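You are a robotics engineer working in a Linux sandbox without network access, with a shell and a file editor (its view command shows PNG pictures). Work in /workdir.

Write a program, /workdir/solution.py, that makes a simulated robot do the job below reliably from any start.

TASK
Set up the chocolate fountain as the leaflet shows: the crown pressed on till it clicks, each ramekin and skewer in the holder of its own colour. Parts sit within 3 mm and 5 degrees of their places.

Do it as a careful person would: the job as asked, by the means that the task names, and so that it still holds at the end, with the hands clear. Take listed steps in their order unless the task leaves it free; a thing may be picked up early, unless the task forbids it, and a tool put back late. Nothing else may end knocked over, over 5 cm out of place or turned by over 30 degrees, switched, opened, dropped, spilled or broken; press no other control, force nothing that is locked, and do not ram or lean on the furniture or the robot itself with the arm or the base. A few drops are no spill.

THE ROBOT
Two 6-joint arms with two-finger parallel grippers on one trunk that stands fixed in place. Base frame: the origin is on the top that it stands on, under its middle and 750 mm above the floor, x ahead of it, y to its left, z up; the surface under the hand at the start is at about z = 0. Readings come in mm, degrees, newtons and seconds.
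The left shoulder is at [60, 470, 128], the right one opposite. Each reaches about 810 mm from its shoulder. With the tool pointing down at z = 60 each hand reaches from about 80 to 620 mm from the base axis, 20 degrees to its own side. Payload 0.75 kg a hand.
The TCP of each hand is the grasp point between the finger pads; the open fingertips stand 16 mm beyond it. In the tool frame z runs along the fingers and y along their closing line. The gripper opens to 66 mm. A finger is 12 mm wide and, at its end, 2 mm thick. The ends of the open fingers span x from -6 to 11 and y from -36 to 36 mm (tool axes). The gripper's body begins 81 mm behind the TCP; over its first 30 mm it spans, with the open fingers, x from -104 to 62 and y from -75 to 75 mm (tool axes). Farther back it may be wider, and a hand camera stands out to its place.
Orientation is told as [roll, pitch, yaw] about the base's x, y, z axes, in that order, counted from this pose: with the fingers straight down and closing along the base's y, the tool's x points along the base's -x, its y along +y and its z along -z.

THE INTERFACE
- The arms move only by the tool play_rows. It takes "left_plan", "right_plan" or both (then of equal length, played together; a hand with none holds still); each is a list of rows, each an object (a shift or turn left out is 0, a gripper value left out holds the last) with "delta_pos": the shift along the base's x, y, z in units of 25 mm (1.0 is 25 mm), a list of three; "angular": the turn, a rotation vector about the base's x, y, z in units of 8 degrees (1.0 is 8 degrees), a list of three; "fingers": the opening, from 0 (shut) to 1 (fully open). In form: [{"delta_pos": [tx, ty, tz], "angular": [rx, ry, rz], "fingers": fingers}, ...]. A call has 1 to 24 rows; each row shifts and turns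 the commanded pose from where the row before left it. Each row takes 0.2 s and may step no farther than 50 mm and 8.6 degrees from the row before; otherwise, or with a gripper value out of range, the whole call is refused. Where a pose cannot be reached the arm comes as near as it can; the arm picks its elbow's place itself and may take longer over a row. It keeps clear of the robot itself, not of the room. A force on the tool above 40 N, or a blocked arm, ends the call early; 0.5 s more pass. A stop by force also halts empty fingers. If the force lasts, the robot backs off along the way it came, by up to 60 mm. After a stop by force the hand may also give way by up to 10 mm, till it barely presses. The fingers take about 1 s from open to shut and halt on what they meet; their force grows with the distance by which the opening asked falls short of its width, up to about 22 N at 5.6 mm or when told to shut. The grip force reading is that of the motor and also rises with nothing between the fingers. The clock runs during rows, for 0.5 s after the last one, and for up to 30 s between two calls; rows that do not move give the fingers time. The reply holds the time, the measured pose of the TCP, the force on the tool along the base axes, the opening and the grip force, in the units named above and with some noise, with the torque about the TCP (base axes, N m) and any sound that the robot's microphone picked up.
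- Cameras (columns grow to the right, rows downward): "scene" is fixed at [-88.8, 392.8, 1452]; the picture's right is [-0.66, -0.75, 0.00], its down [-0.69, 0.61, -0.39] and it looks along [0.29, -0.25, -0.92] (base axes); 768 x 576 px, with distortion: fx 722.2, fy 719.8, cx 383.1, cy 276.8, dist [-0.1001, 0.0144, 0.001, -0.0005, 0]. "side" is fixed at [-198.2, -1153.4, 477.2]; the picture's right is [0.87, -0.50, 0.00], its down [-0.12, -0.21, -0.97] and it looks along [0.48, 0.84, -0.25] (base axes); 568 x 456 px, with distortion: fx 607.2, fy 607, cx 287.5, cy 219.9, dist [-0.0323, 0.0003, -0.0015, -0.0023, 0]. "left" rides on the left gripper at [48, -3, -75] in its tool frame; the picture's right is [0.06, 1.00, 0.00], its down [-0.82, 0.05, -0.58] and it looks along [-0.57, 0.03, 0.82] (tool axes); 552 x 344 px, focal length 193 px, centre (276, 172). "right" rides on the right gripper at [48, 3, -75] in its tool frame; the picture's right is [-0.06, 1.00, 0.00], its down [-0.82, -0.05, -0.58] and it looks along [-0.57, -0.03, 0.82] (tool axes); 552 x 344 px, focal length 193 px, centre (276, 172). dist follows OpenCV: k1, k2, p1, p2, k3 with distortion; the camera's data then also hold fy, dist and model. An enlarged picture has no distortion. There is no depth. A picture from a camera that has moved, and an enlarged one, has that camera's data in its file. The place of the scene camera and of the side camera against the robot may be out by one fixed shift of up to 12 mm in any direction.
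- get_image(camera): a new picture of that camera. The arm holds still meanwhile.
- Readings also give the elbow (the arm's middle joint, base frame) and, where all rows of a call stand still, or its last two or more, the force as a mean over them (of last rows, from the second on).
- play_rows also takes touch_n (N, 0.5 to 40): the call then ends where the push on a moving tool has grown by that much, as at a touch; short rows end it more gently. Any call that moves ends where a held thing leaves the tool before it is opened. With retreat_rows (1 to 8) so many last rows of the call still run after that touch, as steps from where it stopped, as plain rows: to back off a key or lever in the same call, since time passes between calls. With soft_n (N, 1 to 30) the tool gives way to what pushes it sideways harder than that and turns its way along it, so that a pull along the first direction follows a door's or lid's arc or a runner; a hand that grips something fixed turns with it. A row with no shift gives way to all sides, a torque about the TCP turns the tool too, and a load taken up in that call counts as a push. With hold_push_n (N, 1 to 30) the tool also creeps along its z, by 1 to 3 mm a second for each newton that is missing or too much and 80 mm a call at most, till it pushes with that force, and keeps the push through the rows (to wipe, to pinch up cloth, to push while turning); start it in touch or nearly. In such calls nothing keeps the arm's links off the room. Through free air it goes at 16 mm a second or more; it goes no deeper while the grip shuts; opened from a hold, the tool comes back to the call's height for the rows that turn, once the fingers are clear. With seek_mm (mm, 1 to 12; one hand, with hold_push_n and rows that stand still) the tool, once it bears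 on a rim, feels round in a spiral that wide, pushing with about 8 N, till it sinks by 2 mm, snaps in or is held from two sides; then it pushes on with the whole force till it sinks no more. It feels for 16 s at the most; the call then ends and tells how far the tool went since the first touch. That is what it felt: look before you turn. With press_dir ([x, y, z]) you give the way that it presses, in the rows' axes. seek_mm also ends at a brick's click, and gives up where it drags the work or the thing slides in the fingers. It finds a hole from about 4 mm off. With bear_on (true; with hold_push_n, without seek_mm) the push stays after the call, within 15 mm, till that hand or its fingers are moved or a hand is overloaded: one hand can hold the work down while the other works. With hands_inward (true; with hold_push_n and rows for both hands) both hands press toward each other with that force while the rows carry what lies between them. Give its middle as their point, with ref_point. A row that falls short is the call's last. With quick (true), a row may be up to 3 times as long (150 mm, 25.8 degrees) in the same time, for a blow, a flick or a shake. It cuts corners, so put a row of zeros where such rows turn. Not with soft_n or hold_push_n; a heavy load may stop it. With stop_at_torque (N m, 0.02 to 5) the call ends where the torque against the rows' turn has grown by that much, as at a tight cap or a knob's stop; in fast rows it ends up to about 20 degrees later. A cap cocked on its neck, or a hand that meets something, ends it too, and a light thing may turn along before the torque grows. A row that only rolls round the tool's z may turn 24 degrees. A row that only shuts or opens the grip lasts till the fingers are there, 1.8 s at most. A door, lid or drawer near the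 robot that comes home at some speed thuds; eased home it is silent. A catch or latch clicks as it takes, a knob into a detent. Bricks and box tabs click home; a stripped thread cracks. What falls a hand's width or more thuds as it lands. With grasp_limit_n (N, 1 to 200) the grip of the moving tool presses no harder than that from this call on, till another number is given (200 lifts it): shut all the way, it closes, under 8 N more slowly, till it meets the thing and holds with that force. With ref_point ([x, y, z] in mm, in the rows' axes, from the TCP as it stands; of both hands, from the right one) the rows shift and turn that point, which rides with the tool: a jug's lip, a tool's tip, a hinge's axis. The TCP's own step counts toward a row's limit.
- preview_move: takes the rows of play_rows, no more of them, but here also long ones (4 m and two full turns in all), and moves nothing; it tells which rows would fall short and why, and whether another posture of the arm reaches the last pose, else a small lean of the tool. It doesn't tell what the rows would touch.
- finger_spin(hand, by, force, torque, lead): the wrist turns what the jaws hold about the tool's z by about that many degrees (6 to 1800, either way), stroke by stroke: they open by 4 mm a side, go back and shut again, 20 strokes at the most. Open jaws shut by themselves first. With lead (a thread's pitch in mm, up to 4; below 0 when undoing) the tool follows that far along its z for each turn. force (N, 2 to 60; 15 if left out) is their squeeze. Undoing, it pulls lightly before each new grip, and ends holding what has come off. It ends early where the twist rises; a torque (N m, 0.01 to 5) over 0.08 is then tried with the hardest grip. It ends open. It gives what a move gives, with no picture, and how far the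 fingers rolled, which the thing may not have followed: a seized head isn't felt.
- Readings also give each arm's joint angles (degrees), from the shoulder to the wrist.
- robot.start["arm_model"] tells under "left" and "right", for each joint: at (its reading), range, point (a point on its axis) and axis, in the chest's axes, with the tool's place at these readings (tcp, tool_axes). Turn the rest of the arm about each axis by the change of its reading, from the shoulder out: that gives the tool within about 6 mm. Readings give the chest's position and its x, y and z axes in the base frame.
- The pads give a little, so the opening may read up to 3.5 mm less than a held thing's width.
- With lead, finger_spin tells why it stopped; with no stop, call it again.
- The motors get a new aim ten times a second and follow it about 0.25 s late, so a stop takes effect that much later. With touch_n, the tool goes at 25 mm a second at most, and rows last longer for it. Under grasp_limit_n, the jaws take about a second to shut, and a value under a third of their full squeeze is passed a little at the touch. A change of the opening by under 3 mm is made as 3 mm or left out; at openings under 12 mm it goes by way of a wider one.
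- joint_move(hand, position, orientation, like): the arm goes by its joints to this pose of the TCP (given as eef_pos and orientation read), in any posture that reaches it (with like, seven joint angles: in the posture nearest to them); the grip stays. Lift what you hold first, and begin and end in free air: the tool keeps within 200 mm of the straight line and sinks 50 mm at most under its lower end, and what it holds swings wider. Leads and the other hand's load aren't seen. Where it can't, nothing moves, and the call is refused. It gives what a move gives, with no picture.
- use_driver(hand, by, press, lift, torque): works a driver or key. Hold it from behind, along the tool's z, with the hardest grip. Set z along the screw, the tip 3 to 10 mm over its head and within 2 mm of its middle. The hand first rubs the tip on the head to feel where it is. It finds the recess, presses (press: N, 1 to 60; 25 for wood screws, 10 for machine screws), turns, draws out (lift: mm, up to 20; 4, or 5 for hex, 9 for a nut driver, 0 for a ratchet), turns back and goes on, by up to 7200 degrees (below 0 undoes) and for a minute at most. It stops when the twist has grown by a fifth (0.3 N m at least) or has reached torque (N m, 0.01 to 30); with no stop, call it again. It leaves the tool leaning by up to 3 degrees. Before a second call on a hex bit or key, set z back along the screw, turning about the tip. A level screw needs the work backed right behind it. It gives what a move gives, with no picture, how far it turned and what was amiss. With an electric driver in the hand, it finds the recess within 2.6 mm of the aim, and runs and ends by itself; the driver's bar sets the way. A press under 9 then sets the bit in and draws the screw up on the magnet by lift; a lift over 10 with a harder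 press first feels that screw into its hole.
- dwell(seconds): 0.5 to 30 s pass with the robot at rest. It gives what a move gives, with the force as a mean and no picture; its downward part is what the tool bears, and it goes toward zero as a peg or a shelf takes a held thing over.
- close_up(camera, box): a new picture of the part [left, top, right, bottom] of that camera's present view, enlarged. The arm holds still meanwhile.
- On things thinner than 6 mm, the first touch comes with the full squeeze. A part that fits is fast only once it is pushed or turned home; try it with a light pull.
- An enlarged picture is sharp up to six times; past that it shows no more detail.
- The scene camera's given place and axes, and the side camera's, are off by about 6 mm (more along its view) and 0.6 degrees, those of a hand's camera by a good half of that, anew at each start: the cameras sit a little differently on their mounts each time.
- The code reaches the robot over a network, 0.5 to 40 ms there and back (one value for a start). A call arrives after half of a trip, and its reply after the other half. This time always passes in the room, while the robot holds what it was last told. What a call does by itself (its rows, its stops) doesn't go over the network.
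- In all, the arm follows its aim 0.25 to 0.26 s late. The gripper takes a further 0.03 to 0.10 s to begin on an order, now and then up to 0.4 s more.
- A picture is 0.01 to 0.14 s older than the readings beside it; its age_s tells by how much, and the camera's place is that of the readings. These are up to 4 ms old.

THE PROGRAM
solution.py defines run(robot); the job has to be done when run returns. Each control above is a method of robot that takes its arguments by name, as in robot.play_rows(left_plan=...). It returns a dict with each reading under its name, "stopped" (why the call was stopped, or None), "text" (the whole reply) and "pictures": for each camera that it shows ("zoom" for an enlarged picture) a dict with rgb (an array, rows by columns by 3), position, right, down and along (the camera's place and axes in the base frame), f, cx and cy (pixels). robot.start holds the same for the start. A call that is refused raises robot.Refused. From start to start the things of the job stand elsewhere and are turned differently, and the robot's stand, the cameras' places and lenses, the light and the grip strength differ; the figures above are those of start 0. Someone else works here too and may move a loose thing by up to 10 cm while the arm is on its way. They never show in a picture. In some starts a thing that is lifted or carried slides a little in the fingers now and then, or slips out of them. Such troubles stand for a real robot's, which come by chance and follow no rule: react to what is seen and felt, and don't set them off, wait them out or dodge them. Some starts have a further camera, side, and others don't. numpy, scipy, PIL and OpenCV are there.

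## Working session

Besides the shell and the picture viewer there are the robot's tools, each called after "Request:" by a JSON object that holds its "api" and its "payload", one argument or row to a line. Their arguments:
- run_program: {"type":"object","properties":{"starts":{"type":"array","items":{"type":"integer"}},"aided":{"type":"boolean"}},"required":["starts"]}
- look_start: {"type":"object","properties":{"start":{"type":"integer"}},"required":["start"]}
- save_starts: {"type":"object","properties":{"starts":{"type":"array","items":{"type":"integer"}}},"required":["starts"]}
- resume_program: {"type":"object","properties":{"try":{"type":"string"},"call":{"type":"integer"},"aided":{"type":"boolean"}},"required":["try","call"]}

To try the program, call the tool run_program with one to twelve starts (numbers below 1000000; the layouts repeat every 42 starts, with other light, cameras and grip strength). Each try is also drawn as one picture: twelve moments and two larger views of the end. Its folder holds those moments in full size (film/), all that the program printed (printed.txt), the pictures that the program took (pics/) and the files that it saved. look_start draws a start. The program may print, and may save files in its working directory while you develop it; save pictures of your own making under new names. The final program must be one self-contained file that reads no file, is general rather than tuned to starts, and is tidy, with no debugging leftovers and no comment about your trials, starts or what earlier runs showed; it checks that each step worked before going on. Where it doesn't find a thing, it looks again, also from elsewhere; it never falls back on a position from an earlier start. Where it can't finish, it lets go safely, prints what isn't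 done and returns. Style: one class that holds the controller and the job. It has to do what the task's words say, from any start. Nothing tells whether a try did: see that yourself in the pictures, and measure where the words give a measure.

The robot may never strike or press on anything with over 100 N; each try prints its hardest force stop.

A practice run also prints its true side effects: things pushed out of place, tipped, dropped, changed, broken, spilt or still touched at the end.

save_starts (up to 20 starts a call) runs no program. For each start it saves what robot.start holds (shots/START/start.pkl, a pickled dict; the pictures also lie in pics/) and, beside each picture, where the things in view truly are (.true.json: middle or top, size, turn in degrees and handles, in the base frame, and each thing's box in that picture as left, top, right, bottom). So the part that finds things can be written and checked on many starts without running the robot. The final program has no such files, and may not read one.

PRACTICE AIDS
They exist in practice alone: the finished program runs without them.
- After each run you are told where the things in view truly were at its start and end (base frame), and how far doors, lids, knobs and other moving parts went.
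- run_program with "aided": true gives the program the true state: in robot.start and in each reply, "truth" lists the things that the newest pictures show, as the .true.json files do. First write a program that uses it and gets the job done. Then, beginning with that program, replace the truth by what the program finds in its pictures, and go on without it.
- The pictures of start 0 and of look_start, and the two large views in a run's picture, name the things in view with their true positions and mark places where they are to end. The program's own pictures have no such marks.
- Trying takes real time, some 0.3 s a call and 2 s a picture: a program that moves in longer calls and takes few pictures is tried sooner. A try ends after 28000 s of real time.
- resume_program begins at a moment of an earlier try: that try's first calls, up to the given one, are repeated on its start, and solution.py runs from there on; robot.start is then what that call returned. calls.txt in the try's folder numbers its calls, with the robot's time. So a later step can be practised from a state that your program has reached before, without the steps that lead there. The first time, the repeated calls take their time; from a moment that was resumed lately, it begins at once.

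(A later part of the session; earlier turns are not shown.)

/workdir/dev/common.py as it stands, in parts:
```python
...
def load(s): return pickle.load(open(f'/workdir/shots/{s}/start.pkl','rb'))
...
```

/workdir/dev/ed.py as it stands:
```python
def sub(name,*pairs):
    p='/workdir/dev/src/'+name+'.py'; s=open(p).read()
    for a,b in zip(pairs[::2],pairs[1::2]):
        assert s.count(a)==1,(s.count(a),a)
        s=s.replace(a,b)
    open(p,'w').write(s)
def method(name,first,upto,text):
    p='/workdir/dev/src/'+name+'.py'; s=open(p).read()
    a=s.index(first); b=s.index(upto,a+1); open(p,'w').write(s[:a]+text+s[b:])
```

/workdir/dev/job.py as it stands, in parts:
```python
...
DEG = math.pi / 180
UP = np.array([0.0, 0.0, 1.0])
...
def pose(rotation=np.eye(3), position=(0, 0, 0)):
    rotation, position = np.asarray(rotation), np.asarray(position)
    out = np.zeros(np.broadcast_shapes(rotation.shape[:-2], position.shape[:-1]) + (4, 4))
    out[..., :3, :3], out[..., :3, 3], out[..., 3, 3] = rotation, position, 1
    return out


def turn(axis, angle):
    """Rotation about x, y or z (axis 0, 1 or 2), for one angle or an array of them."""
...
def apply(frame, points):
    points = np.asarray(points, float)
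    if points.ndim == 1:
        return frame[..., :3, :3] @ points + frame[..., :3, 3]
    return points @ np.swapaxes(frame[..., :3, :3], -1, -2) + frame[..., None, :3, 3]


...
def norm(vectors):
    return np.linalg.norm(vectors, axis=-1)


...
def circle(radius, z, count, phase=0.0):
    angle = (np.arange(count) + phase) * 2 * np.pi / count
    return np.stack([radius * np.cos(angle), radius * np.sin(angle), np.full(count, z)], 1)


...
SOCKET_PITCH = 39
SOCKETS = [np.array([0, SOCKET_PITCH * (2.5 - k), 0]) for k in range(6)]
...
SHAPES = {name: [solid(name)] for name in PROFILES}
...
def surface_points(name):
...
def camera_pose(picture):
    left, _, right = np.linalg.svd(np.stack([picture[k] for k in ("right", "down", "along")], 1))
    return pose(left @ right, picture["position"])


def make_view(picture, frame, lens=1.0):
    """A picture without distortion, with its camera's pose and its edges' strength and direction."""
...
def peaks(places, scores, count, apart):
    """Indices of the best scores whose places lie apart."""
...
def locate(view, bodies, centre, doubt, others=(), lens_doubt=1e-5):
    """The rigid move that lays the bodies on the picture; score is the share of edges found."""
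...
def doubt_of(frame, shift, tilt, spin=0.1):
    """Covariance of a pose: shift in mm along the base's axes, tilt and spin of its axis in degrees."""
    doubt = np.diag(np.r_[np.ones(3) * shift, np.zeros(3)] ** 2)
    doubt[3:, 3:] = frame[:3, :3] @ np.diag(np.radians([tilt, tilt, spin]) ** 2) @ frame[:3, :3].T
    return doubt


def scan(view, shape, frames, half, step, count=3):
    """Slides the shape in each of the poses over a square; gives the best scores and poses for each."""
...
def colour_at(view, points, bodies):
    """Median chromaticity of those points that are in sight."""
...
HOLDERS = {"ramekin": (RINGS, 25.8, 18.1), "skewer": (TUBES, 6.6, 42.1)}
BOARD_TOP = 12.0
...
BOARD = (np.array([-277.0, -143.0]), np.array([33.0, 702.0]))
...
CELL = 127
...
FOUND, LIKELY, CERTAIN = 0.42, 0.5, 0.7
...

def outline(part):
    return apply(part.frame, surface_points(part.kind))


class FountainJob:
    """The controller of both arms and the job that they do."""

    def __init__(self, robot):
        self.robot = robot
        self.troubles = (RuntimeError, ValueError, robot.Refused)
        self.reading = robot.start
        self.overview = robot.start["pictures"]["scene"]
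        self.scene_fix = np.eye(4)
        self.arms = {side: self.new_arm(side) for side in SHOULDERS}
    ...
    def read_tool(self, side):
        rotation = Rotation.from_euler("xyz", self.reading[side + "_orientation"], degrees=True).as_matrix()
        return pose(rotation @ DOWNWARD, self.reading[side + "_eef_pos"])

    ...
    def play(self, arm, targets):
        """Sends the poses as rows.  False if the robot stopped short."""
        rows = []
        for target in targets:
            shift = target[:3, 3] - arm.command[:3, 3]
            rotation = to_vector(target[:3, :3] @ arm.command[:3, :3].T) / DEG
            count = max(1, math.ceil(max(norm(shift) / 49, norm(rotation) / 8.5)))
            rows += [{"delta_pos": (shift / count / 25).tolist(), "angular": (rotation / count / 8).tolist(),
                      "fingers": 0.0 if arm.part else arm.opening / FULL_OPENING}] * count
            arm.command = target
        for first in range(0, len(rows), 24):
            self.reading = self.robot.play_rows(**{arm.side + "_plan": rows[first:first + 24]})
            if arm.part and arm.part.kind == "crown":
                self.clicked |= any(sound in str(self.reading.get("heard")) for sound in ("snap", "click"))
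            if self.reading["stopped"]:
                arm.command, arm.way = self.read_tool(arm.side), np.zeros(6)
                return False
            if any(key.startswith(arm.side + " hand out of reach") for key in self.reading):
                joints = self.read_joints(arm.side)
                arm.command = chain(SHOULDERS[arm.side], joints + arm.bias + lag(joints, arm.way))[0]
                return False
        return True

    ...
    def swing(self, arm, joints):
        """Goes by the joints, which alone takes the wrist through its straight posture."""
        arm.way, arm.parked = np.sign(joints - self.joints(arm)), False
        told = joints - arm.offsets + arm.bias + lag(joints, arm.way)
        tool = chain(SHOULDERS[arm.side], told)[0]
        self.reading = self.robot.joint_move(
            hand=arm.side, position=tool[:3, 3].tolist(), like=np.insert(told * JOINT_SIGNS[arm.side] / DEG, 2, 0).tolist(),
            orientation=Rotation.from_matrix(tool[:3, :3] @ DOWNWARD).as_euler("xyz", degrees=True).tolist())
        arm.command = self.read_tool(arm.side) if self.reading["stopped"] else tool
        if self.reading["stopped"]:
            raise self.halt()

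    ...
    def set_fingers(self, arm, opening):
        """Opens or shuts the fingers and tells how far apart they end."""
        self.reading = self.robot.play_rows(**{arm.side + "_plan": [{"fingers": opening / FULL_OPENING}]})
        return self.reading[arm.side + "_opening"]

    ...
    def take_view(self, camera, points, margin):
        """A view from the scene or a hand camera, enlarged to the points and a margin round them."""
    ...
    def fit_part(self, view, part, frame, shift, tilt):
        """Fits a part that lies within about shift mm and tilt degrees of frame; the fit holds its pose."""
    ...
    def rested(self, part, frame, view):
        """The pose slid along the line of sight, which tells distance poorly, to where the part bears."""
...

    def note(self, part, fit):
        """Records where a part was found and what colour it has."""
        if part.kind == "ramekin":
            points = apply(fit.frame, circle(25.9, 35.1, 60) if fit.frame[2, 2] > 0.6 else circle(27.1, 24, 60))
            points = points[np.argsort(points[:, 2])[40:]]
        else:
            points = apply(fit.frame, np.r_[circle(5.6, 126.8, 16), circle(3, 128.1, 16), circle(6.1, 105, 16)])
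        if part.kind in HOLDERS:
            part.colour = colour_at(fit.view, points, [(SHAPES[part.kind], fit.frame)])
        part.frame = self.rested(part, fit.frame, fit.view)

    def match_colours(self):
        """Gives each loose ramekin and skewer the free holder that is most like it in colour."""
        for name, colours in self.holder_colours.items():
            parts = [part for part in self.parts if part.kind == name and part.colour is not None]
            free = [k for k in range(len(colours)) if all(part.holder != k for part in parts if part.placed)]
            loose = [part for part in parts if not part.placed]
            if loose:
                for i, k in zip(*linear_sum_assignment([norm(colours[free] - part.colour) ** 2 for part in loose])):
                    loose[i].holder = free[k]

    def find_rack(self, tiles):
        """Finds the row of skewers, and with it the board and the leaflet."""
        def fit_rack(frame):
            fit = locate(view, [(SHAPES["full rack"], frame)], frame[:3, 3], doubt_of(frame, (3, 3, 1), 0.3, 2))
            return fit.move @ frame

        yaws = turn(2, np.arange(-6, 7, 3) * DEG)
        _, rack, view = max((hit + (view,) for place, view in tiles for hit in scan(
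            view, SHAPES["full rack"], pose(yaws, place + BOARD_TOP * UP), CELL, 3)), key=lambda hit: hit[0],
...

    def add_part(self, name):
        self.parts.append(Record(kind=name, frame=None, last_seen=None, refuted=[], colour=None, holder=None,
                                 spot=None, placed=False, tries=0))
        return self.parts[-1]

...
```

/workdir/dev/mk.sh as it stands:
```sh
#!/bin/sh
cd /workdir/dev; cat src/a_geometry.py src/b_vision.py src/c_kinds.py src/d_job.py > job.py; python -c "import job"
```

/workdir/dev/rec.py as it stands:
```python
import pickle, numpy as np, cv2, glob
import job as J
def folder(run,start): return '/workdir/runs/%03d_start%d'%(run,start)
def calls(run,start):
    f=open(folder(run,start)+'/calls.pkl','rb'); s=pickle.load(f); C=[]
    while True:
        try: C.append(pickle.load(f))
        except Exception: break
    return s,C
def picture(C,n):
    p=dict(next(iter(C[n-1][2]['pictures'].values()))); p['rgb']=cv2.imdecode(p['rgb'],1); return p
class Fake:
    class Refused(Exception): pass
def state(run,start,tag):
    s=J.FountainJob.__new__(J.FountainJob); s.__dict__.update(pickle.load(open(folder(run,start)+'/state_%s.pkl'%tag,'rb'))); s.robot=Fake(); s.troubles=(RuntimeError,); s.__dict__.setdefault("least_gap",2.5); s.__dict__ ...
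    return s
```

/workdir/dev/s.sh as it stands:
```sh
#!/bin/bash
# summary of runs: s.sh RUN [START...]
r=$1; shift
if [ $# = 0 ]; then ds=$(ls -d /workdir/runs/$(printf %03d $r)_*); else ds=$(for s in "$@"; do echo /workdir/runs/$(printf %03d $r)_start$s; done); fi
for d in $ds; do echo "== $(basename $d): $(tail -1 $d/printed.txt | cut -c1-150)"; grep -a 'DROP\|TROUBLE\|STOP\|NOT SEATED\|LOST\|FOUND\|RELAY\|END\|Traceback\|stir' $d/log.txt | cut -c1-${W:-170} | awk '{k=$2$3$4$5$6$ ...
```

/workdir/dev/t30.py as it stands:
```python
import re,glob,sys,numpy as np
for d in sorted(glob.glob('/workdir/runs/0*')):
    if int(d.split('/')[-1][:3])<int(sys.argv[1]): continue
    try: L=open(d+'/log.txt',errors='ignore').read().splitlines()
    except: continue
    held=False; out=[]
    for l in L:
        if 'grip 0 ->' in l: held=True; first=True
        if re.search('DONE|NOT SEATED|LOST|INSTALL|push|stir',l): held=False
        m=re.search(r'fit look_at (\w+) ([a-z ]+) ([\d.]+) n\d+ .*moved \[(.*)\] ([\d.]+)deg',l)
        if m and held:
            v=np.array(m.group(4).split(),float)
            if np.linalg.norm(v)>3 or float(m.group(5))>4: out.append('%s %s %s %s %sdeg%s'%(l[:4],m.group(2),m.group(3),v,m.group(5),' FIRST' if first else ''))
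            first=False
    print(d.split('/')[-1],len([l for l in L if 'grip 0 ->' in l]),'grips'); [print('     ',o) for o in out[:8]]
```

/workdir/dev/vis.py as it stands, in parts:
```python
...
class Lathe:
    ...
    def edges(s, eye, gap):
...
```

```bash
cd /workdir/dev; sed -n 150,276p src/a_geometry.py; H=70 W=150 ./s.sh 20 15 | grep -v ' stir \|let go for\|LOST'
```

```text
def lag(joints, way):
    """By how much each joint trails its command, from the arm's weight and the way it last turned."""
    _, (_, elbow, _, wrist) = chain(np.zeros(3), joints)
    outreach = (elbow + wrist) @ polar(1, joints[0] / DEG) / 600
    sag = np.array([0, -0.25 - 0.85 * outreach, -0.55, 0, -0.05, 0])
    friction = np.array([0.12, 0.24 + 0.48 * abs(outreach), 0.38, 0.12, 0.18, 0.12])
    return (sag + friction * way) * DEG


def span(first, second):
    """A length for the way between two postures."""
    ends = [chain(np.zeros(3), joints)[0][..., :3, 3] for joints in (first, second)]
    return np.maximum(norm(ends[1] - ends[0]), 250 * abs(second - first).max(-1))


def strain(joints):
    """How awkward a posture is; infinite where the arm can't take it."""
    bend, wrist = joints[..., 2] - ELBOW_STRAIGHT, abs(joints[..., 4])
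    margin = np.minimum(joints - LOWEST, HIGHEST - joints).min(-1)
    cost = (np.maximum(0, 45 - bend / DEG) / 22) ** 2 + (np.maximum(0, 30 - wrist / DEG) / 12) ** 2
    cost = cost + (joints[..., 3] / 1.3) ** 2 + (joints[..., 5] / 2.5) ** 2 + np.maximum(0, 15 - margin / DEG) / 10
    return np.where((margin > 5 * DEG) & (bend > 15 * DEG) & (wrist > 8 * DEG), cost, np.inf)


@lru_cache(None)
def finger_spheres(opening):
    spheres = []
    for z in (14.7, 9, 2, -6, -15, -25, -37, -50, -66):
        low, high, thick = (np.interp(-z, -FINGER[:, 0], FINGER[:, k]) for k in (1, 2, 3))
        radius = thick / 2
        spheres += [(x, side * (opening / 2 + radius), z, radius) for side in (-1, 1)
                    for x in np.linspace(low + radius, high - radius, 3)]
    return np.array(spheres)


# ---------------------------------------------------------------- the parts

# Profiles: radius, height, how well that circle shows, how well the next wall's outline shows.
PROFILES = {
    "plate": [(0, 0, 0, 0), (137.2, 0, 1, 1), (137.2, 11, .5, 0), (136, 12, 0, 0), (62.8, 12, .5, .7),
              (57, 66.3, .7, .7), (57, 72, 1, 0), (48.3, 72, 1, 0), (45.5, 69, 0, 0), (45.5, 66, .7, 0),
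              (2.9, 66, 0, 1), (2.9, 82, 0, 0), (1.8, 84, 0, 0), (0, 84, 0, 0)],
    "ring": [(27, 12, .5, .5), (27, 18, 1, 0), (25.5, 18, .3, 0), (22.5, 15.5, .5, 0), (22.5, 12, 1, 0)],
    "tube": [(7.8, 12, 1, 1), (7.8, 42, 1, 0), (5.4, 42, .7, 0), (2.4, 39, 1, 0), (2.4, 12, 0, 0)],
    "socket": [(0, 0, 0, 0), (7.8, 0, .7, .7), (7.8, 26, 1, 0), (5.4, 26, 1, 0), (2.4, 23, 0, 0),
               (2.4, 1, 0, 0), (0, 1, 0, 0)],
    "stand": [(0, -12, 0, 0), (42, -12, 0, 0), (42, 0, 0, 0), (0, 0, 0, 0)],
    "plinth": [(0, -12, 0, 0), (28, -12, 0, 0), (28, 0, 0, 0), (0, 0, 0, 0)],
    "ramekin": [(0, 0, 0, 0), (22, 0, .7, .7), (22, 7.6, 0, .5), (27, 12.6, 0, .7), (27, 35, 1, 0),
                (24.8, 35, 1, 0), (24.8, 28, 0, 0), (19, 28, 0, 0), (16, 42, 0, 0), (0, 43, 0, 0)],
    "basin": [(4.4, 0, 0, 0), (44.5, 0, .5, .5), (44.5, 11, 0, .5), (76, 25, .5, .5), (76, 40, 1, 0),
              (74, 40, 1, 0), (74, 26.5, .5, 0), (42, 10, .7, 0), (42, 3.7, .7, 0), (29, 3.7, .7, .5),
              (29, 16, 1, 0), (27.1, 16, 1, 0), (24.6, 13.4, 1, 0), (24.6, 3.7, 1, 0), (4.4, 3.7, 1, 0),
              (4.4, 0, 0, 0)],
    "auger": [(0, 0, 0, 0), (10.3, 0, .7, .7), (10.3, 16, .7, 0), (9.3, 16.2, 0, 0), (9.3, 120, 0, 0),
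              (4.4, 121, 0, 0), (4.4, 126, 0, 1), (4.4, 142, 1, 0), (0, 142, 0, 0)],
    "tower": [(12, 0, 0, 0), (24, 0, .5, .5), (24, 53, 1, 0), (23, 54, .7, 0), (21, 54, .7, .5),
              (21, 81, 1, 0), (20, 82, .7, 0), (18, 82, .7, .5), (18, 106, 1, 0), (17, 107, .7, 0),
              (15, 107, .7, .5), (15, 129, 1, 0), (14, 130, .7, 0), (12, 130, 1, 0), (12, 0, 0, 0)],
    "large tier": [(21.4, 16, 0, 0), (40, 14, 0, 0), (50, 8, 0, 0), (55, 0, 0, 0), (57, 0, .8, .8),
                   (55.6, 5.3, 0, .8), (50.9, 11.2, 0, .8), (40.9, 16.7, 0, .8), (24.6, 19, .8, .8),
                   (24.6, 29, 1, 0), (21.4, 29, 1, 0), (21.4, 16, .8, 0)],
    "medium tier": [(18.4, 13, 0, 0), (32, 11, 0, 0), (39, 6.5, 0, 0), (43, 0, 0, 0), (45, 0, .8, .8),
                    (43.8, 4.6, 0, .8), (40.1, 9.7, 0, .8), (33.5, 13.9, 0, .8), (21.6, 16, .8, .8),
                    (21.6, 26, 1, 0), (18.4, 26, 1, 0), (18.4, 13, .8, 0)],
    "small tier": [(15.4, 11, 0, 0), (25, 9, 0, 0), (29, 5.5, 0, 0), (32, 0, 0, 0), (34, 0, .8, .8),
                   (33.5, 3.4, 0, .8), (31.1, 8, 0, .8), (26.6, 12.1, 0, .8), (18.6, 14, .8, .8),
                   (18.6, 24, 1, 0), (15.4, 24, 1, 0), (15.4, 11, .8, 0)],
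    "crown": [(15.2, 9.4, 0, 0), (15.2, 0, 1, 0), (18.3, 0, .8, .7), (18.3, 11.5, .7, .7), (25.3, 17, .7, .7),
              (25.3, 27, 1, 0), (22.7, 27, 1, 0), (22.7, 18.6, .7, 0), (15.6, 12.4, .7, 0),
              (11.3, 12.4, 1, 0), (11.3, 9.4, .7, 0), (15.2, 9.4, 0, 0)],
    "skewer": [(0, 0, 0, 1), (1.9, 3.2, 0, 1), (1.9, 78.8, 0, 1), (6, 81.3, .7, 1), (6, 126, 0, 1),
               (5.2, 127.6, 0, 1), (3.5, 128, 0, 0), (0, 128, 0, 0)],
}
FLIGHT = Record(radius=10.5, low=19.0, high=123.0, pitch=17.33, thickness=1.5)
RINGS = [polar(105, degrees) for degrees in (136, 180, 224)]
TUBES = [polar(120, degrees) for degrees in (86, 65, 44, -44, -65, -86)]
SOCKET_PITCH = 39
SOCKETS = [np.array([0, SOCKET_PITCH * (2.5 - k), 0]) for k in range(6)]


def solid(name, at=(0, 0, 0)):
    profile = np.array(PROFILES[name], float)
    middle = np.array([0, 0, (profile[:, 1].min() + profile[:, 1].max()) / 2])
    radius = np.hypot(profile[:, 0], profile[:, 1] - middle[2]).max()
    return Record(name=name, profile=profile, at=np.array(at, float), middle=middle, radius=radius)


SHAPES = {name: [solid(name)] for name in PROFILES}
SHAPES["base"] = [solid("plate")] + [solid("ring", at) for at in RINGS] + [solid("tube", at) for at in TUBES]
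SHAPES["rack"] = [solid(name, at) for at in SOCKETS for name in ("socket", "plinth")]
SHAPES["full rack"] = [solid(name, at) for at in SOCKETS for name in ("socket", "skewer")]


@lru_cache(None)
def distance_field(name):
    """Distance from the solid over radius and height: half-millimetre cells from z = -60 on."""
    cells = np.rint((np.array(PROFILES[name])[:, :2] + (0, 60)) * 2).astype(np.int32)
    free = np.ones(cells.max(0)[::-1] + 120, np.uint8)
    cv2.fillPoly(free, [cells], 0)
    return cv2.distanceTransform(free, cv2.DIST_L2, cv2.DIST_MASK_PRECISE) / 2


def distance_from(shape, frame, points):
    """Distance of each point from the shape, or 60 where it is farther off."""
    out = np.full(len(points), 60.0)
    for item in shape:
        offset = points - apply(frame, item.at + item.middle)
        near = np.flatnonzero(np.einsum("ij,ij->i", offset, offset) < (item.radius + 50) ** 2)
        local = offset[near] @ frame[:3, :3] + item.middle
        field = distance_field(item.name)
        row = np.clip(local[:, 2] * 2 + 120.5, 0, field.shape[0] - 1).astype(int)
        column = np.minimum(norm(local[:, :2]) * 2 + 0.5, field.shape[1] - 1).astype(int)
        out[near] = np.minimum(out[near], field[row, column])
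    return out


@lru_cache(None)
def surface_points(name):
    profile = np.array(PROFILES[name], float)[:, :2]
    along = np.r_[0, np.cumsum(norm(np.diff(profile, axis=0)))]
    corners = (np.array(PROFILES[name])[:, 3] > 0) | (profile[:, 1] == profile[:, 1].max())
    stations = np.unique(np.r_[along[corners], np.arange(0, along[-1], 18)])
    rings = [(np.interp(s, along, profile[:, 0]), np.interp(s, along, profile[:, 1])) for s in stations]
    return np.concatenate([circle(r, z, int(np.clip(r / 2.5, 4, 16))) for r, z in rings])


== 020_start15: Not in place: skewer, skewer - no grip suits the skewer
  75 STOP short row 4 (row 4: the arm would meet the robot's body; short by 7.0 mm and 0.0 degrees)
  75 TROUBLE RuntimeError("the arm was stopped: it can't reach there") < install fetch close_in glide
 268 TROUBLE RuntimeError('the medium tier is not where it was') < install fetch close_in aim_at
 291 FOUND medium tier [305.7 284.2  12.6] t0.2 None
 389 DROP skewer [426.6 -10.8  78.1] t0.3
 401 FOUND skewer [432.8 -13.8  24. ] t4.8 3
 414 DROP skewer [192.5   3.1 148.7] t0.1
 444 FOUND skewer [76.7 34.6  4.9] t89.3 0
 506 TROUBLE RuntimeError('the skewer sticks') < install fetch lift
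 522 DROP skewer [360.6 -65.4  76. ] t2.8
 557 FOUND skewer [ 416.4 -110.9   25.8] t93.4 5
 571 DROP skewer [368.5 -99.1 101.3] t3.2
 603 FOUND skewer [368.2 -85.2  19.2] t90.5 2
 666 DROP skewer [395.4 -42.4  76.3] t0.2
 682 FOUND skewer [397.4 -39.7  24. ] t5.4 4
 696 DROP skewer [193.7  -0.1 145.3] t0.6
 772 TROUBLE RuntimeError("the skewer can't be found") < install find_again
 830 TROUBLE RuntimeError('the arm did not arrive') < find_again <genexpr> looks travel travel
 833 TROUBLE RuntimeError('the skewer is not where it was') < install fetch close_in aim_at
 867 FOUND skewer [ 418.4 -170.6   18.9] t92.0 5
 897 FOUND skewer [287.3 -92.2  12.7] t70.0 1
 902 TROUBLE RuntimeError('something has been moved') < install fetch close_in aim_at
 939 FOUND skewer [ 415.7 -170.6   24.5] t96.2 5
 939 TROUBLE RuntimeError('no grip suits the skewer') < install fetch
 987 FOUND skewer [338.  203.4  76.8] t104.1 1
 987 TROUBLE RuntimeError('no grip suits the skewer') < install fetch
1036 FOUND skewer [208.8  68.2  24. ] t3.9 1
1040 TROUBLE RuntimeError('something has been moved') < install fetch close_in aim_at
1105 TROUBLE RuntimeError('the arm did not arrive') < find_again <genexpr> looks travel travel
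1111 TROUBLE RuntimeError('no room for the fingers at the skewer') < install fetch close_in aim_at
1184 TROUBLE RuntimeError("the skewer can't be found") < install find_again
1211 FOUND skewer [ 497.4 -132.3    0.1] t32.1 1
1222 TROUBLE RuntimeError('the grip on the skewer failed') < install fetch close_in
1271 FOUND skewer [209.1  64.2  24. ] t5.8 1
1271 TROUBLE RuntimeError('no grip suits the skewer') < install fetch
1307 FOUND skewer [275.7 -50.9 116.4] t134.5 5
1335 FOUND skewer [496.6 269.9   0.2] t31.7 1
1338 TROUBLE RuntimeError('the skewer is not where it was') < install fetch close_in aim_at
1374 FOUND skewer [ 14.9 -82.3 115.7] t152.3 1
1374 TROUBLE RuntimeError('no grip suits the skewer') < install fetch
1385 FOUND skewer [275.  -49.5 119.9] t136.3 5
1385 TROUBLE RuntimeError('no grip suits the skewer') < install fetch
1396 FOUND skewer [275.4 -50.5 117.4] t135.0 5
```

```bash
cd /workdir/dev; H=200 W=130 ./s.sh 20 16 | grep -v ' stir \|let go for\|LOST' | head -70;  H=200 W=150 ./s.sh 20 18 | grep -v ' stir \|let go for'
```

```text
== 020_start16: Not in place: skewer, skewer, skewer - the skewer is not where it was
  72 TROUBLE RuntimeError('no room for the fingers at the ramekin') < install fetch close_in aim_at
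 339 DROP skewer [436.9 -24.6  74.4] t0.2
 373 FOUND skewer [ 417.6 -268.7   34.2] t97.4 2
 376 TROUBLE RuntimeError('the skewer is not where it was') < install fetch close_in aim_at
 407 FOUND skewer [ 420.4 -108.6   27.5] t94.2 2
 424 DROP skewer [252.8 -10.5 138. ] t0.7
 454 FOUND skewer [ 25.3 -88.1   5.3] t89.8 0
 507 DROP skewer [355.3 -47.5  77.2] t0.3
 520 FOUND skewer [359.1 -50.1  24. ] t4.3 5
 536 DROP skewer [ 455.7 -206.8  109. ] t1.7
 566 FOUND skewer [ 466.8 -199.    36.8] t104.0 2
 566 TROUBLE RuntimeError('no grip suits the skewer') < install fetch
 575 FOUND skewer [ 466.  -200.3   33.9] t103.0 2
 586 DROP skewer [ 442.6 -160.8   75.2] t3.8
 623 FOUND skewer [488.  -42.5  31.1] t93.3 3
 623 TROUBLE RuntimeError('no grip suits the skewer') < install fetch
 655 FOUND skewer [487.9 -42.4  31.4] t93.4 3
 668 DROP skewer [ 379.8 -132.3   98.9] t2.4
 708 FOUND skewer [383.  -90.4  18.5] t90.4 1
 753 TROUBLE RuntimeError('the skewer is not where it was') < install fetch close_in aim_at
 826 TROUBLE RuntimeError("the skewer can't be found") < install find_again
 897 TROUBLE RuntimeError('no grip suits the skewer') < install fetch
 924 FOUND skewer [ 463.4 -211.    14.2] t91.7 2
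 954 FOUND skewer [492.  -93.   -0.1] t30.5 4
 960 TROUBLE RuntimeError('no room for the fingers at the skewer') < install fetch close_in aim_at
1033 TROUBLE RuntimeError("the skewer can't be found") < find_again
1033 TROUBLE RuntimeError('no grip suits the skewer') < install fetch
1103 TROUBLE RuntimeError("the skewer can't be found") < find_again
1133 FOUND skewer [491.8 -92.3   0.4] t29.7 4
1136 TROUBLE RuntimeError('the skewer is not where it was') < install fetch close_in aim_at
1171 FOUND skewer [492.1 -93.8  -0. ] t28.4 3
1201 FOUND skewer [498.5 301.4  -0.3] t32.4 4
1201 TROUBLE RuntimeError('no grip suits the skewer') < install fetch
1213 FOUND skewer [ 464.2 -210.7   14. ] t92.8 2
1213 TROUBLE RuntimeError('no grip suits the skewer') < install fetch
1225 FOUND skewer [ 465.2 -207.6   19.9] t96.5 2
1229 TROUBLE RuntimeError('the skewer is not where it was') < install fetch close_in aim_at
1267 FOUND skewer [497.9 351.6   0.7] t72.9 3
1267 TROUBLE RuntimeError('no grip suits the skewer') < install fetch
1313 FOUND skewer [271.9  88.   26.3] t23.8 4
1315 TROUBLE RuntimeError('the skewer is not where it was') < install fetch close_in aim_at
1389 TROUBLE RuntimeError("the skewer can't be found") < install find_again
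1433 FOUND skewer [244.7 108.7 154.6] t152.4 4
1464 FOUND skewer [492.  -93.8   0.1] t27.9 3
1464 TROUBLE RuntimeError('no grip suits the skewer') < install fetch
1493 FOUND skewer [ 463.7 -210.9   14.5] t92.1 3
1523 FOUND skewer [372.7 397.5 123.4] t148.0 3
1525 TROUBLE RuntimeError('the skewer is not where it was') < install fetch close_in aim_at
1599 TROUBLE RuntimeError("the skewer can't be found") < find_again
1599 TROUBLE RuntimeError('no grip suits the skewer') < install fetch
1626 FOUND skewer [ 463.7 -211.    14.4] t92.2 3
1656 FOUND skewer [373.1 397.8 122.5] t147.4 3
1658 TROUBLE RuntimeError('the skewer is not where it was') < install fetch close_in aim_at
1702 FOUND skewer [243.1  40.3  38.1] t31.9 3
1706 TROUBLE RuntimeError('the skewer is not where it was') < install fetch close_in aim_at
1779 TROUBLE RuntimeError("the skewer can't be found") < install find_again
1812 FOUND skewer [ 459.4 -155.5  105.5] t143.1 4
1812 TROUBLE RuntimeError('no grip suits the skewer') < install fetch
1823 FOUND skewer [ 464.  -210.8   14.2] t92.6 2
1823 TROUBLE RuntimeError('no grip suits the skewer') < install fetch
1834 FOUND skewer [ 464.4 -210.8   13.8] t92.7 2
1836 TROUBLE RuntimeError('the skewer is not where it was') < install fetch close_in aim_at
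1871 FOUND skewer [502.8 213.5  -0.4] t32.9 3
1873 TROUBLE RuntimeError('the skewer is not where it was') < install fetch close_in aim_at
1908 FOUND skewer [498.1 308.6   0.3] t36.6 3
1908 TROUBLE RuntimeError('no grip suits the skewer') < install fetch
1942 FOUND skewer [492.  -93.5   0.2] t28.4 3
1944 TROUBLE RuntimeError('the skewer is not where it was') < install fetch close_in aim_at
1954 END 2682s cpu 570s mem 763MB
== 020_start18: The fountain is set up.
 105 DROP ramekin [ 287.1 -222.6  120.5] t8.8
 108 LOST ramekin [ 286.8 -222.7  120.5] t8.9
 132 FOUND ramekin [ 288.7 -222.8   12.4] t0.4 0
 143 STOP stopped in row 8 (right hand): the held thing left the tool; the commanded pose is now the measured one
 143 TROUBLE RuntimeError('the arm was stopped: stopped in row 8 (right hand): the held thing left the tool; the commanded pose is now the measured on
 144 LOST ramekin [283.7 -98.8  99.3] t6.0
 169 FOUND ramekin [ 276.7 -184.9   12.5] t0.4 0
 227 DROP basin [383.8 154.4 106.4] t0.1
 230 LOST basin [385.1 153.7 108.5] t0.1
 254 FOUND basin [404.7 182.5  53.6] t6.7 None
 287 DROP auger [405.6 150.6 140.1] t0.3
 290 LOST auger [404.3 151.3 140.5] t0.2
 315 FOUND auger [404.8 149.5  24. ] t0.5 None
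 348 DROP tower [367.3  -8.9 206.1] t1.2
 351 LOST tower [366.7  -8.3 207.7] t1.1
 377 FOUND tower [375.3 -46.3  74.6] t112.3 None
 388 TROUBLE RuntimeError("the fingers don't get round the tower") < install fetch close_in
 395   RELAY ('right', 90, 4.9) [ 231.2 -200.4   36. ] t87.0 18.0s
 801 END 1059s cpu 116s mem 614MB
```

```bash
cd /workdir/dev; cat > t40.py <<'E'
from rec import *; import glob,re,os
tot=0
for d in sorted(glob.glob('/workdir/runs/01[3-9]*')+glob.glob('/workdir/runs/02*')):
    if not os.path.exists(d+'/calls.pkl'): continue
    run,start=int(d.split('/')[-1][:3]),int(d.split('start')[1]); _,C=calls(run,start)
    inst=[(int(l[:4]),l[13:].split(' [')[0].split(' None')[0]) for l in open(d+'/log.txt') if 'INSTALL' in l]
    held={'left':None,'right':None}; lifts=0; ev=[]
    for n,(name,kw,r) in enumerate(C,1):
        if name not in('play_rows','joint_move'): continue
        for side in held:
            plan=kw.get(side+'_plan'); o=r[side+'_opening']
            if plan and plan[-1].get('fingers',1)>0: held[side]=None
            elif plan and len(plan)==1 and 'delta_pos' not in plan[0] and held[side] is None:
                if o>5: held[side]=[o,r['time'],r[side+'_eef_pos'],n]; lifts+=1
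            elif held[side] and abs(o-held[side][0])>2:
                k=[i[1] for i in inst if i[0]<=n][-1:]
                ev.append('%d %s %.0f->%.0f after %.0fs call+%d dz %.0f d %.0f %s'%(n,k,held[side][0],o,r['time']-held[side][1],n-held[side][3],r[side+'_eef_pos'][2]-held[side][2][2],np.linalg.norm(np.subtract(r[side+'_eef_pos'],held[side][2])),'LEFT' if r['stopped'] else ''))
                held[side][0]=o
                if o<3: held[side]=None
    tot+=lifts
    print(run,start,lifts,' | '.join(ev))
print(tot)
E
python t40.py; python t30.py 20 2>&1 | tail -12 | cut -c1-250
```

```text
14 4 12 
15 0 24 
15 3 0 
15 4 13 
15 40 2 
15 5 0 
15 8 16 
16 4 0 
17 13 2 
17 27 9 
17 3 19 
17 4 19 
17 5 19 
17 9 19 578 ['skewer'] 8->3 after 11s call+6 dz 64 d 319 
18 0 10 316 ['crown'] 49->0 after 4s call+3 dz 145 d 149 LEFT
18 12 19 
18 13 21 
18 27 19 
18 3 17 
18 9 19 
19 0 20 
19 1 21 143 ['basin'] 57->0 after 2s call+1 dz 30 d 30 LEFT | 333 ['crown'] 51->0 after 2s call+1 dz 30 d 31 LEFT
19 10 20 
19 2 19 407 ['skewer'] 10->0 after 31s call+22 dz -84 d 256 LEFT
19 6 19 
19 7 20 278 ['medium tier'] 42->0 after 5s call+3 dz 234 d 302 LEFT
20 14 6 198 ['tower'] 41->35 after 2s call+1 dz 32 d 32 
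20 15 21 
20 16 20 
20 17 3 
20 18 25 143 ['ramekin'] 52->0 after 4s call+3 dz 86 d 149 LEFT
20 19 0 
453
020_start14 7 grips
       199 tower 0.49 [  5.9 -11.   -3.5] 0.6deg
020_start15 28 grips
       461 skewer 0.78 [-0.2 -3.7 -2.7] 0.7deg
       624 skewer 0.81 [-0.  -2.1 -3.4] 0.3deg
       635 skewer 0.84 [ 0.4 -3.1 -0.2] 2.0deg FIRST
020_start16 26 grips
       288 small tier 0.87 [ 2.2 -2.4 -0.4] 0.3deg FIRST
020_start17 4 grips
020_start18 30 grips
       430 tower 0.71 [-0.2 -0.1  0.9] 4.6deg FIRST
020_start19 0 grips
```

```bash
cd /workdir/dev; cat ed.py; cp -r src src_v2; python - <<'E'
from ed import *
method('d_job','    def note(self','    def match_colours','''    def note(self, part, fit):
        """Records where a part was found and what colour it has."""
        if part.kind in HOLDERS and part.colour is None:
            part.colour = colour_of(fit)
        part.frame = self.rested(part, fit.frame, fit.view)

''')
method('d_job','    def find_rack(self','    def add_part','''    def rate_rack(self, view, rack):
        """Merit and pose of the six places along a rack's line whose outlines and colours best suit the skewers."""
        def fit_rack(frame):
            fit = locate(view, [(SHAPES["full rack"], frame)], frame[:3, 3], doubt_of(frame, (3, 3, 1), 0.3, 2))
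            return fit.move @ frame

        rack, sample, merits = fit_rack(rack), Record(kind="skewer"), []
        fits = [self.fit_part(view, sample, rack @ pose(position=(0, SOCKET_PITCH * (k - 5.5), 0)), 1.5, 2)
                for k in range(12)]
        scores = np.array([fit.score if len(fit.edges.points) >= 25 else FOUND for fit in fits])
        unlike = np.array([norm(self.holder_colours["skewer"] - colour_of(fit)) for fit in fits])
        for six in (slice(k, k + 6) for k in range(7)):
            merits.append(scores[six].mean() - 2 * unlike[six][linear_sum_assignment(unlike[six])].mean())
        return max(merits), fit_rack(rack @ pose(position=(0, SOCKET_PITCH * (np.argmax(merits) - 3), 0)))

    def find_rack(self, tiles):
        """Finds the row of skewers, and with it the board, which has to carry the base, and the leaflet."""
        yaws, hits = turn(2, np.arange(-6, 7, 3) * DEG), []
        for place, view in tiles:
            for score, frame in scan(view, SHAPES["full rack"], pose(yaws, place + BOARD_TOP * UP), CELL, 3):
                base = (self.base.frame - frame)[:2, 3]
                if (base > BOARD[0] + 60).all() and (base < BOARD[1] - 60).all():
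                    hits.append((score, frame, view.camera))
        places = np.reshape([frame[:3, 3] * (1, 0.2, 1) for _, frame, _ in hits], (-1, 3))
        ends = [(0, y, z) for y in (-6 * SOCKET_PITCH, 6 * SOCKET_PITCH) for z in (0, 130)]
        for k in peaks(places, np.array([hit[0] for hit in hits]), 6, 15):
            _, rack, camera = hits[k]
            merit, rack = self.rate_rack(self.take_view(camera, apply(rack, ends), 15), rack)
            if merit > 0.3:
                break
        else:
            return False
        self.rack = pose(turn(2, math.atan2(rack[1, 0], rack[0, 0])), rack[:3, 3] * (1, 1, 0))
        self.fixtures.append(Record(kind="rack", frame=rack))
        self.sockets = [rack @ pose(position=socket) for socket in SOCKETS]
        view = self.take_view(camera, apply(rack, np.multiply(ends, (1, 0.45, 1))), 15)
        for socket in self.sockets:
            part = self.add_part("skewer")
            fit = self.fit_part(view, part, socket, 1, 2)
            if fit.score >= FOUND and len(fit.edges.points) >= 40:
                self.note(part, fit)
        return True

''')
sub('c_kinds','''def outline(part):
    return apply(part.frame, surface_points(part.kind))
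''','''def outline(part):
    return apply(part.frame, surface_points(part.kind))


def colour_of(fit):
    """The colour of a fitted ramekin's rim or skewer's handle."""
    if fit.kind == "ramekin":
        points = apply(fit.frame, circle(25.9, 35.1, 60) if fit.frame[2, 2] > 0.6 else circle(27.1, 24, 60))
        points = points[np.argsort(points[:, 2])[40:]]
    else:
        points = apply(fit.frame, np.r_[circle(5.6, 126.8, 16), circle(3, 128.1, 16), circle(6.1, 105, 16)])
    return colour_at(fit.view, points, [(SHAPES[fit.kind], fit.frame)])
''')
E
./mk.sh; cat > t37.py <<'E'
from rec import *; import glob,json,sys
np.set_printoptions(suppress=True,precision=2,linewidth=200)
for d in sorted(glob.glob('/workdir/runs/01[89]*')+glob.glob('/workdir/runs/020*'))[int(sys.argv[1])::2]:
    run,start=int(d.split('/')[-1][:3]),int(d.split('start')[1])
    tags=sorted(glob.glob(d+'/state_*.pkl'))
    if not tags: continue
    s=state(run,start,tags[0].split('state_')[1][:-4]); _,C=calls(run,start)
    idx=[i+1 for i,(n,k,r) in enumerate(C[:80]) if n=='close_up' and k['camera']=='scene' and i>20]
    W=J.WORKSPACE if run>=19 else [np.array([x,y,12.]) for x in (210,460) for y in (-440,-200,40,280,500)]
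    def view(n):
        p=picture(C,n); v=J.make_view(p,s.scene_fix@J.camera_pose(p)); v.camera='scene'; return v
    T=[(pl,view(n)) for pl,n in zip(W,idx[1:])]; s.parts=[]; s.fixtures=s.fixtures[:1]
    s.take_view=lambda cam,pts,m: min(T,key=lambda t:J.norm(t[0]-np.mean(pts,0)))[1]
    tr=np.array([t['centre'] for t in json.load(open('/workdir/shots/%d/pics/000_scene.true.json'%start))['things'] if 'skewer' in t['name']]).mean(0)
    R=[]; old=s.rate_rack
    def rr(v,r):
        m,f=old(v,r); R.append('%.2f %s'%(m,(f[:2,3]-tr[:2]).round())); return -1,f
    s.rate_rack=rr; s.find_rack(T)
    print(run,start,' | '.join(R),flush=True)
E
(OPENBLAS_NUM_THREADS=1 python t37.py 0 > o1.txt 2>&1 & OPENBLAS_NUM_THREADS=1 python t37.py 1 > o2.txt 2>&1; wait); cat o1.txt o2.txt
```

```text
def sub(name,*pairs):
    p='/workdir/dev/src/'+name+'.py'; s=open(p).read()
    for a,b in zip(pairs[::2],pairs[1::2]):
        assert s.count(a)==1,(s.count(a),a)
        s=s.replace(a,b)
    open(p,'w').write(s)
def method(name,first,upto,text):
    p='/workdir/dev/src/'+name+'.py'; s=open(p).read()
    a=s.index(first); b=s.index(upto,a+1); open(p,'w').write(s[:a]+text+s[b:])
18 0 0.52 [-5. -2.] | 0.50 [-5. -2.] | 0.52 [-4. -3.] | 0.17 [-4. 37.] | -0.10 [32. 48.] | -0.20 [ 65. 246.]
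18 13 0.62 [ 1. -3.] | 0.48 [ 2. -3.] | -0.11 [52. 13.] | 0.29 [  1. -42.] | -0.14 [52. 92.] | -0.16 [ 64. 271.]
18 3 0.54 [ 7. -0.] | 0.55 [ 7. -0.] | 0.60 [7. 0.] | 0.04 [  7. -40.] | -0.14 [ 63. 285.] | -0.16 [ 57. 286.]
19 0 0.50 [-5. -1.] | 0.52 [-5. -2.] | 0.11 [-4. -2.] | 0.51 [-5. -2.] | -0.18 [38. 87.] | 0.16 [-4. 37.]
19 10 0.56 [-2. -1.] | 0.54 [-1. -2.] | 0.52 [-1. -2.] | 0.11 [ -2. -42.] | 0.28 [-1. 37.] | 0.21 [ -2. -40.]
19 6 0.52 [5. 0.] | 0.48 [4. 1.] | 0.53 [5. 0.] | 0.25 [  4. -39.] | -0.13 [ 44. 161.] | -0.15 [ 65. 286.]
20 14 0.56 [-1. -5.] | 0.55 [-0. -5.] | 0.49 [-1. -5.] | 0.06 [  0. -45.] | -0.13 [50. 81.] | -0.14 [ 54. 170.]
20 16 0.49 [ 1. -0.] | 0.49 [ 1. -1.] | 0.43 [ 2. -1.] | -0.16 [ 49. 164.] | -0.17 [ 78. 398.] | -0.14 [48. 95.]
20 18 0.51 [1. 4.] | 0.52 [2. 3.] | -0.11 [58. 64.] | 0.49 [1. 3.] | 0.15 [ 1. 81.] | -0.14 [ 34. 132.]
18 12 0.60 [8. 6.] | 0.63 [8. 6.] | 0.02 [ 67. 220.] | 0.40 [ 10. -32.] | -0.01 [ 63. 221.]
18 27 0.58 [ 3. -7.] | 0.59 [ 3. -7.] | 0.63 [ 3. -6.] | 0.08 [  4. -47.] | -0.15 [ 66. 239.] | -0.16 [ 63. 244.]
18 9 0.63 [2. 0.] | 0.45 [2. 0.] | 0.63 [ 2. -0.] | -0.07 [ 45. 173.] | -0.08 [ 71. 247.] | -0.07 [57. 53.]
19 1 0.62 [-2.  2.] | 0.63 [-2.  2.] | 0.65 [-2.  2.] | -0.09 [ 49. 174.] | -0.15 [ 72. 253.] | 0.33 [-2. 41.]
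19 2 0.54 [ 5. -3.] | 0.54 [ 5. -4.] | 0.58 [ 4. -3.] | -0.15 [59. 52.] | 0.14 [ 6. 35.] | -0.20 [ 60. 132.]
19 7 0.58 [-1.  0.] | 0.59 [-1. -0.] | 0.59 [-1.  0.] | -0.12 [ 55. 280.] | -0.17 [64. 62.] | -0.13 [ 47. 162.]
20 15 0.58 [-3. -1.] | 0.59 [-2. -1.] | 0.57 [-3. -1.] | -0.14 [ 40. 442.] | -0.14 [ 52. 137.] | -0.06 [17. 36.]
20 17 0.63 [1. 1.] | 0.63 [1. 0.] | 0.46 [  1. -39.] | -0.16 [ 46. 130.] | -0.08 [-62. 234.] | 0.46 [1. 1.]
20 19 0.36 [ 39. 133.] | 0.49 [-2.  1.] | 0.34 [29. 23.] | 0.50 [-2.  0.] | 0.20 [11.  0.] | 0.28 [ 52. 198.]
```

```bash
cd /workdir/dev; cat > t41.py <<'E'
from rec import *; import glob,json,sys
np.set_printoptions(suppress=True,precision=2,linewidth=200)
for run,start,want in ((20,19,(0,1,2)),(20,17,(2,))):
    d=folder(run,start); tags=sorted(glob.glob(d+'/state_*.pkl'))
    s=state(run,start,tags[0].split('state_')[1][:-4]); _,C=calls(run,start)
    idx=[i+1 for i,(n,k,r) in enumerate(C[:80]) if n=='close_up' and k['camera']=='scene' and i>20]
    def view(n):
        p=picture(C,n); v=J.make_view(p,s.scene_fix@J.camera_pose(p)); v.camera='scene'; return v
    T=[(pl,view(n)) for pl,n in zip(J.WORKSPACE,idx[1:])]; s.parts=[]; s.fixtures=s.fixtures[:1]
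    s.take_view=lambda cam,pts,m: min(T,key=lambda t:J.norm(t[0]-np.mean(pts,0)))[1]
    print(s.holder_colours['skewer'].tolist().__repr__()[:0],s.holder_colours['skewer'].round(2).tolist())
    old=s.rate_rack; N=[0]; oc=J.colour_of; L=[]
    def co(f): c=oc(f); L.append('%.2f/%d %s'%(f.score,len(f.edges.points),(c[:2]*100).round())); return c
    J.colour_of=co
    def rr(v,r):
        if N[0] in want:
            L.clear(); m,f=old(v,r); print(round(m,2),f[:2,3],' '.join(L))
        N[0]+=1; return -1,r
    s.rate_rack=rr; s.find_rack(T); J.colour_of=oc
E
python t41.py
```

```text
 [[0.48, 0.26, 0.25], [0.49, 0.31, 0.21], [0.45, 0.38, 0.17], [0.28, 0.44, 0.28], [0.25, 0.3, 0.45], [0.35, 0.26, 0.39]]
0.36 [543.12 -71.03] 0.09/58 [47. 32.] 0.13/55 [48. 32.] 0.33/55 [47. 32.] 0.50/55 [44. 34.] 0.62/53 [46. 32.] 0.61/53 [46. 32.] 0.65/53 [47. 32.] 0.64/55 [47. 32.] 0.67/51 [44. 32.] 0.55/50 [42. 32.] 0.57/48 [42. 32.] 0.57/37 [41. 32.]
0.49 [ 502.63 -203.25] 0.09/58 [47. 32.] 0.10/56 [47. 31.] 0.23/55 [46. 31.] 0.67/55 [58. 30.] 0.69/53 [23. 29.] 0.62/53 [49. 39.] 0.68/53 [37. 21.] 0.58/53 [51. 29.] 0.67/55 [30. 47.] 0.10/54 [43. 33.] 0.09/47 [43. 34.] 0.27/41 [42. 31.]
0.34 [ 533.47 -181.37] 0.41/55 [47. 31.] 0.67/55 [43. 34.] 0.65/55 [46. 33.] 0.58/53 [46. 33.] 0.68/53 [47. 33.] 0.65/54 [46. 33.] 0.59/53 [45. 33.] 0.45/49 [42. 34.] 0.45/41 [42. 34.] 0.69/31 [43. 34.] 0.45/27 [44. 32.] 0.00/0 [33. 33.]
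 [[0.67, 0.18, 0.15], [0.58, 0.32, 0.1], [0.49, 0.42, 0.09], [0.22, 0.52, 0.26], [0.17, 0.28, 0.55], [0.34, 0.21, 0.46]]
0.46 [ 405.03 -242.81] 0.04/52 [35. 33.] 0.07/52 [34. 34.] 0.21/51 [46. 32.] 0.11/53 [46. 32.] 0.13/53 [46. 32.] 0.11/53 [46. 32.] 0.33/53 [46. 32.] 0.66/53 [47. 32.] 0.82/53 [20. 28.] 0.80/53 [45. 40.] 0.73/53 [35. 22.] 0.76/56 [61. 20.]
```

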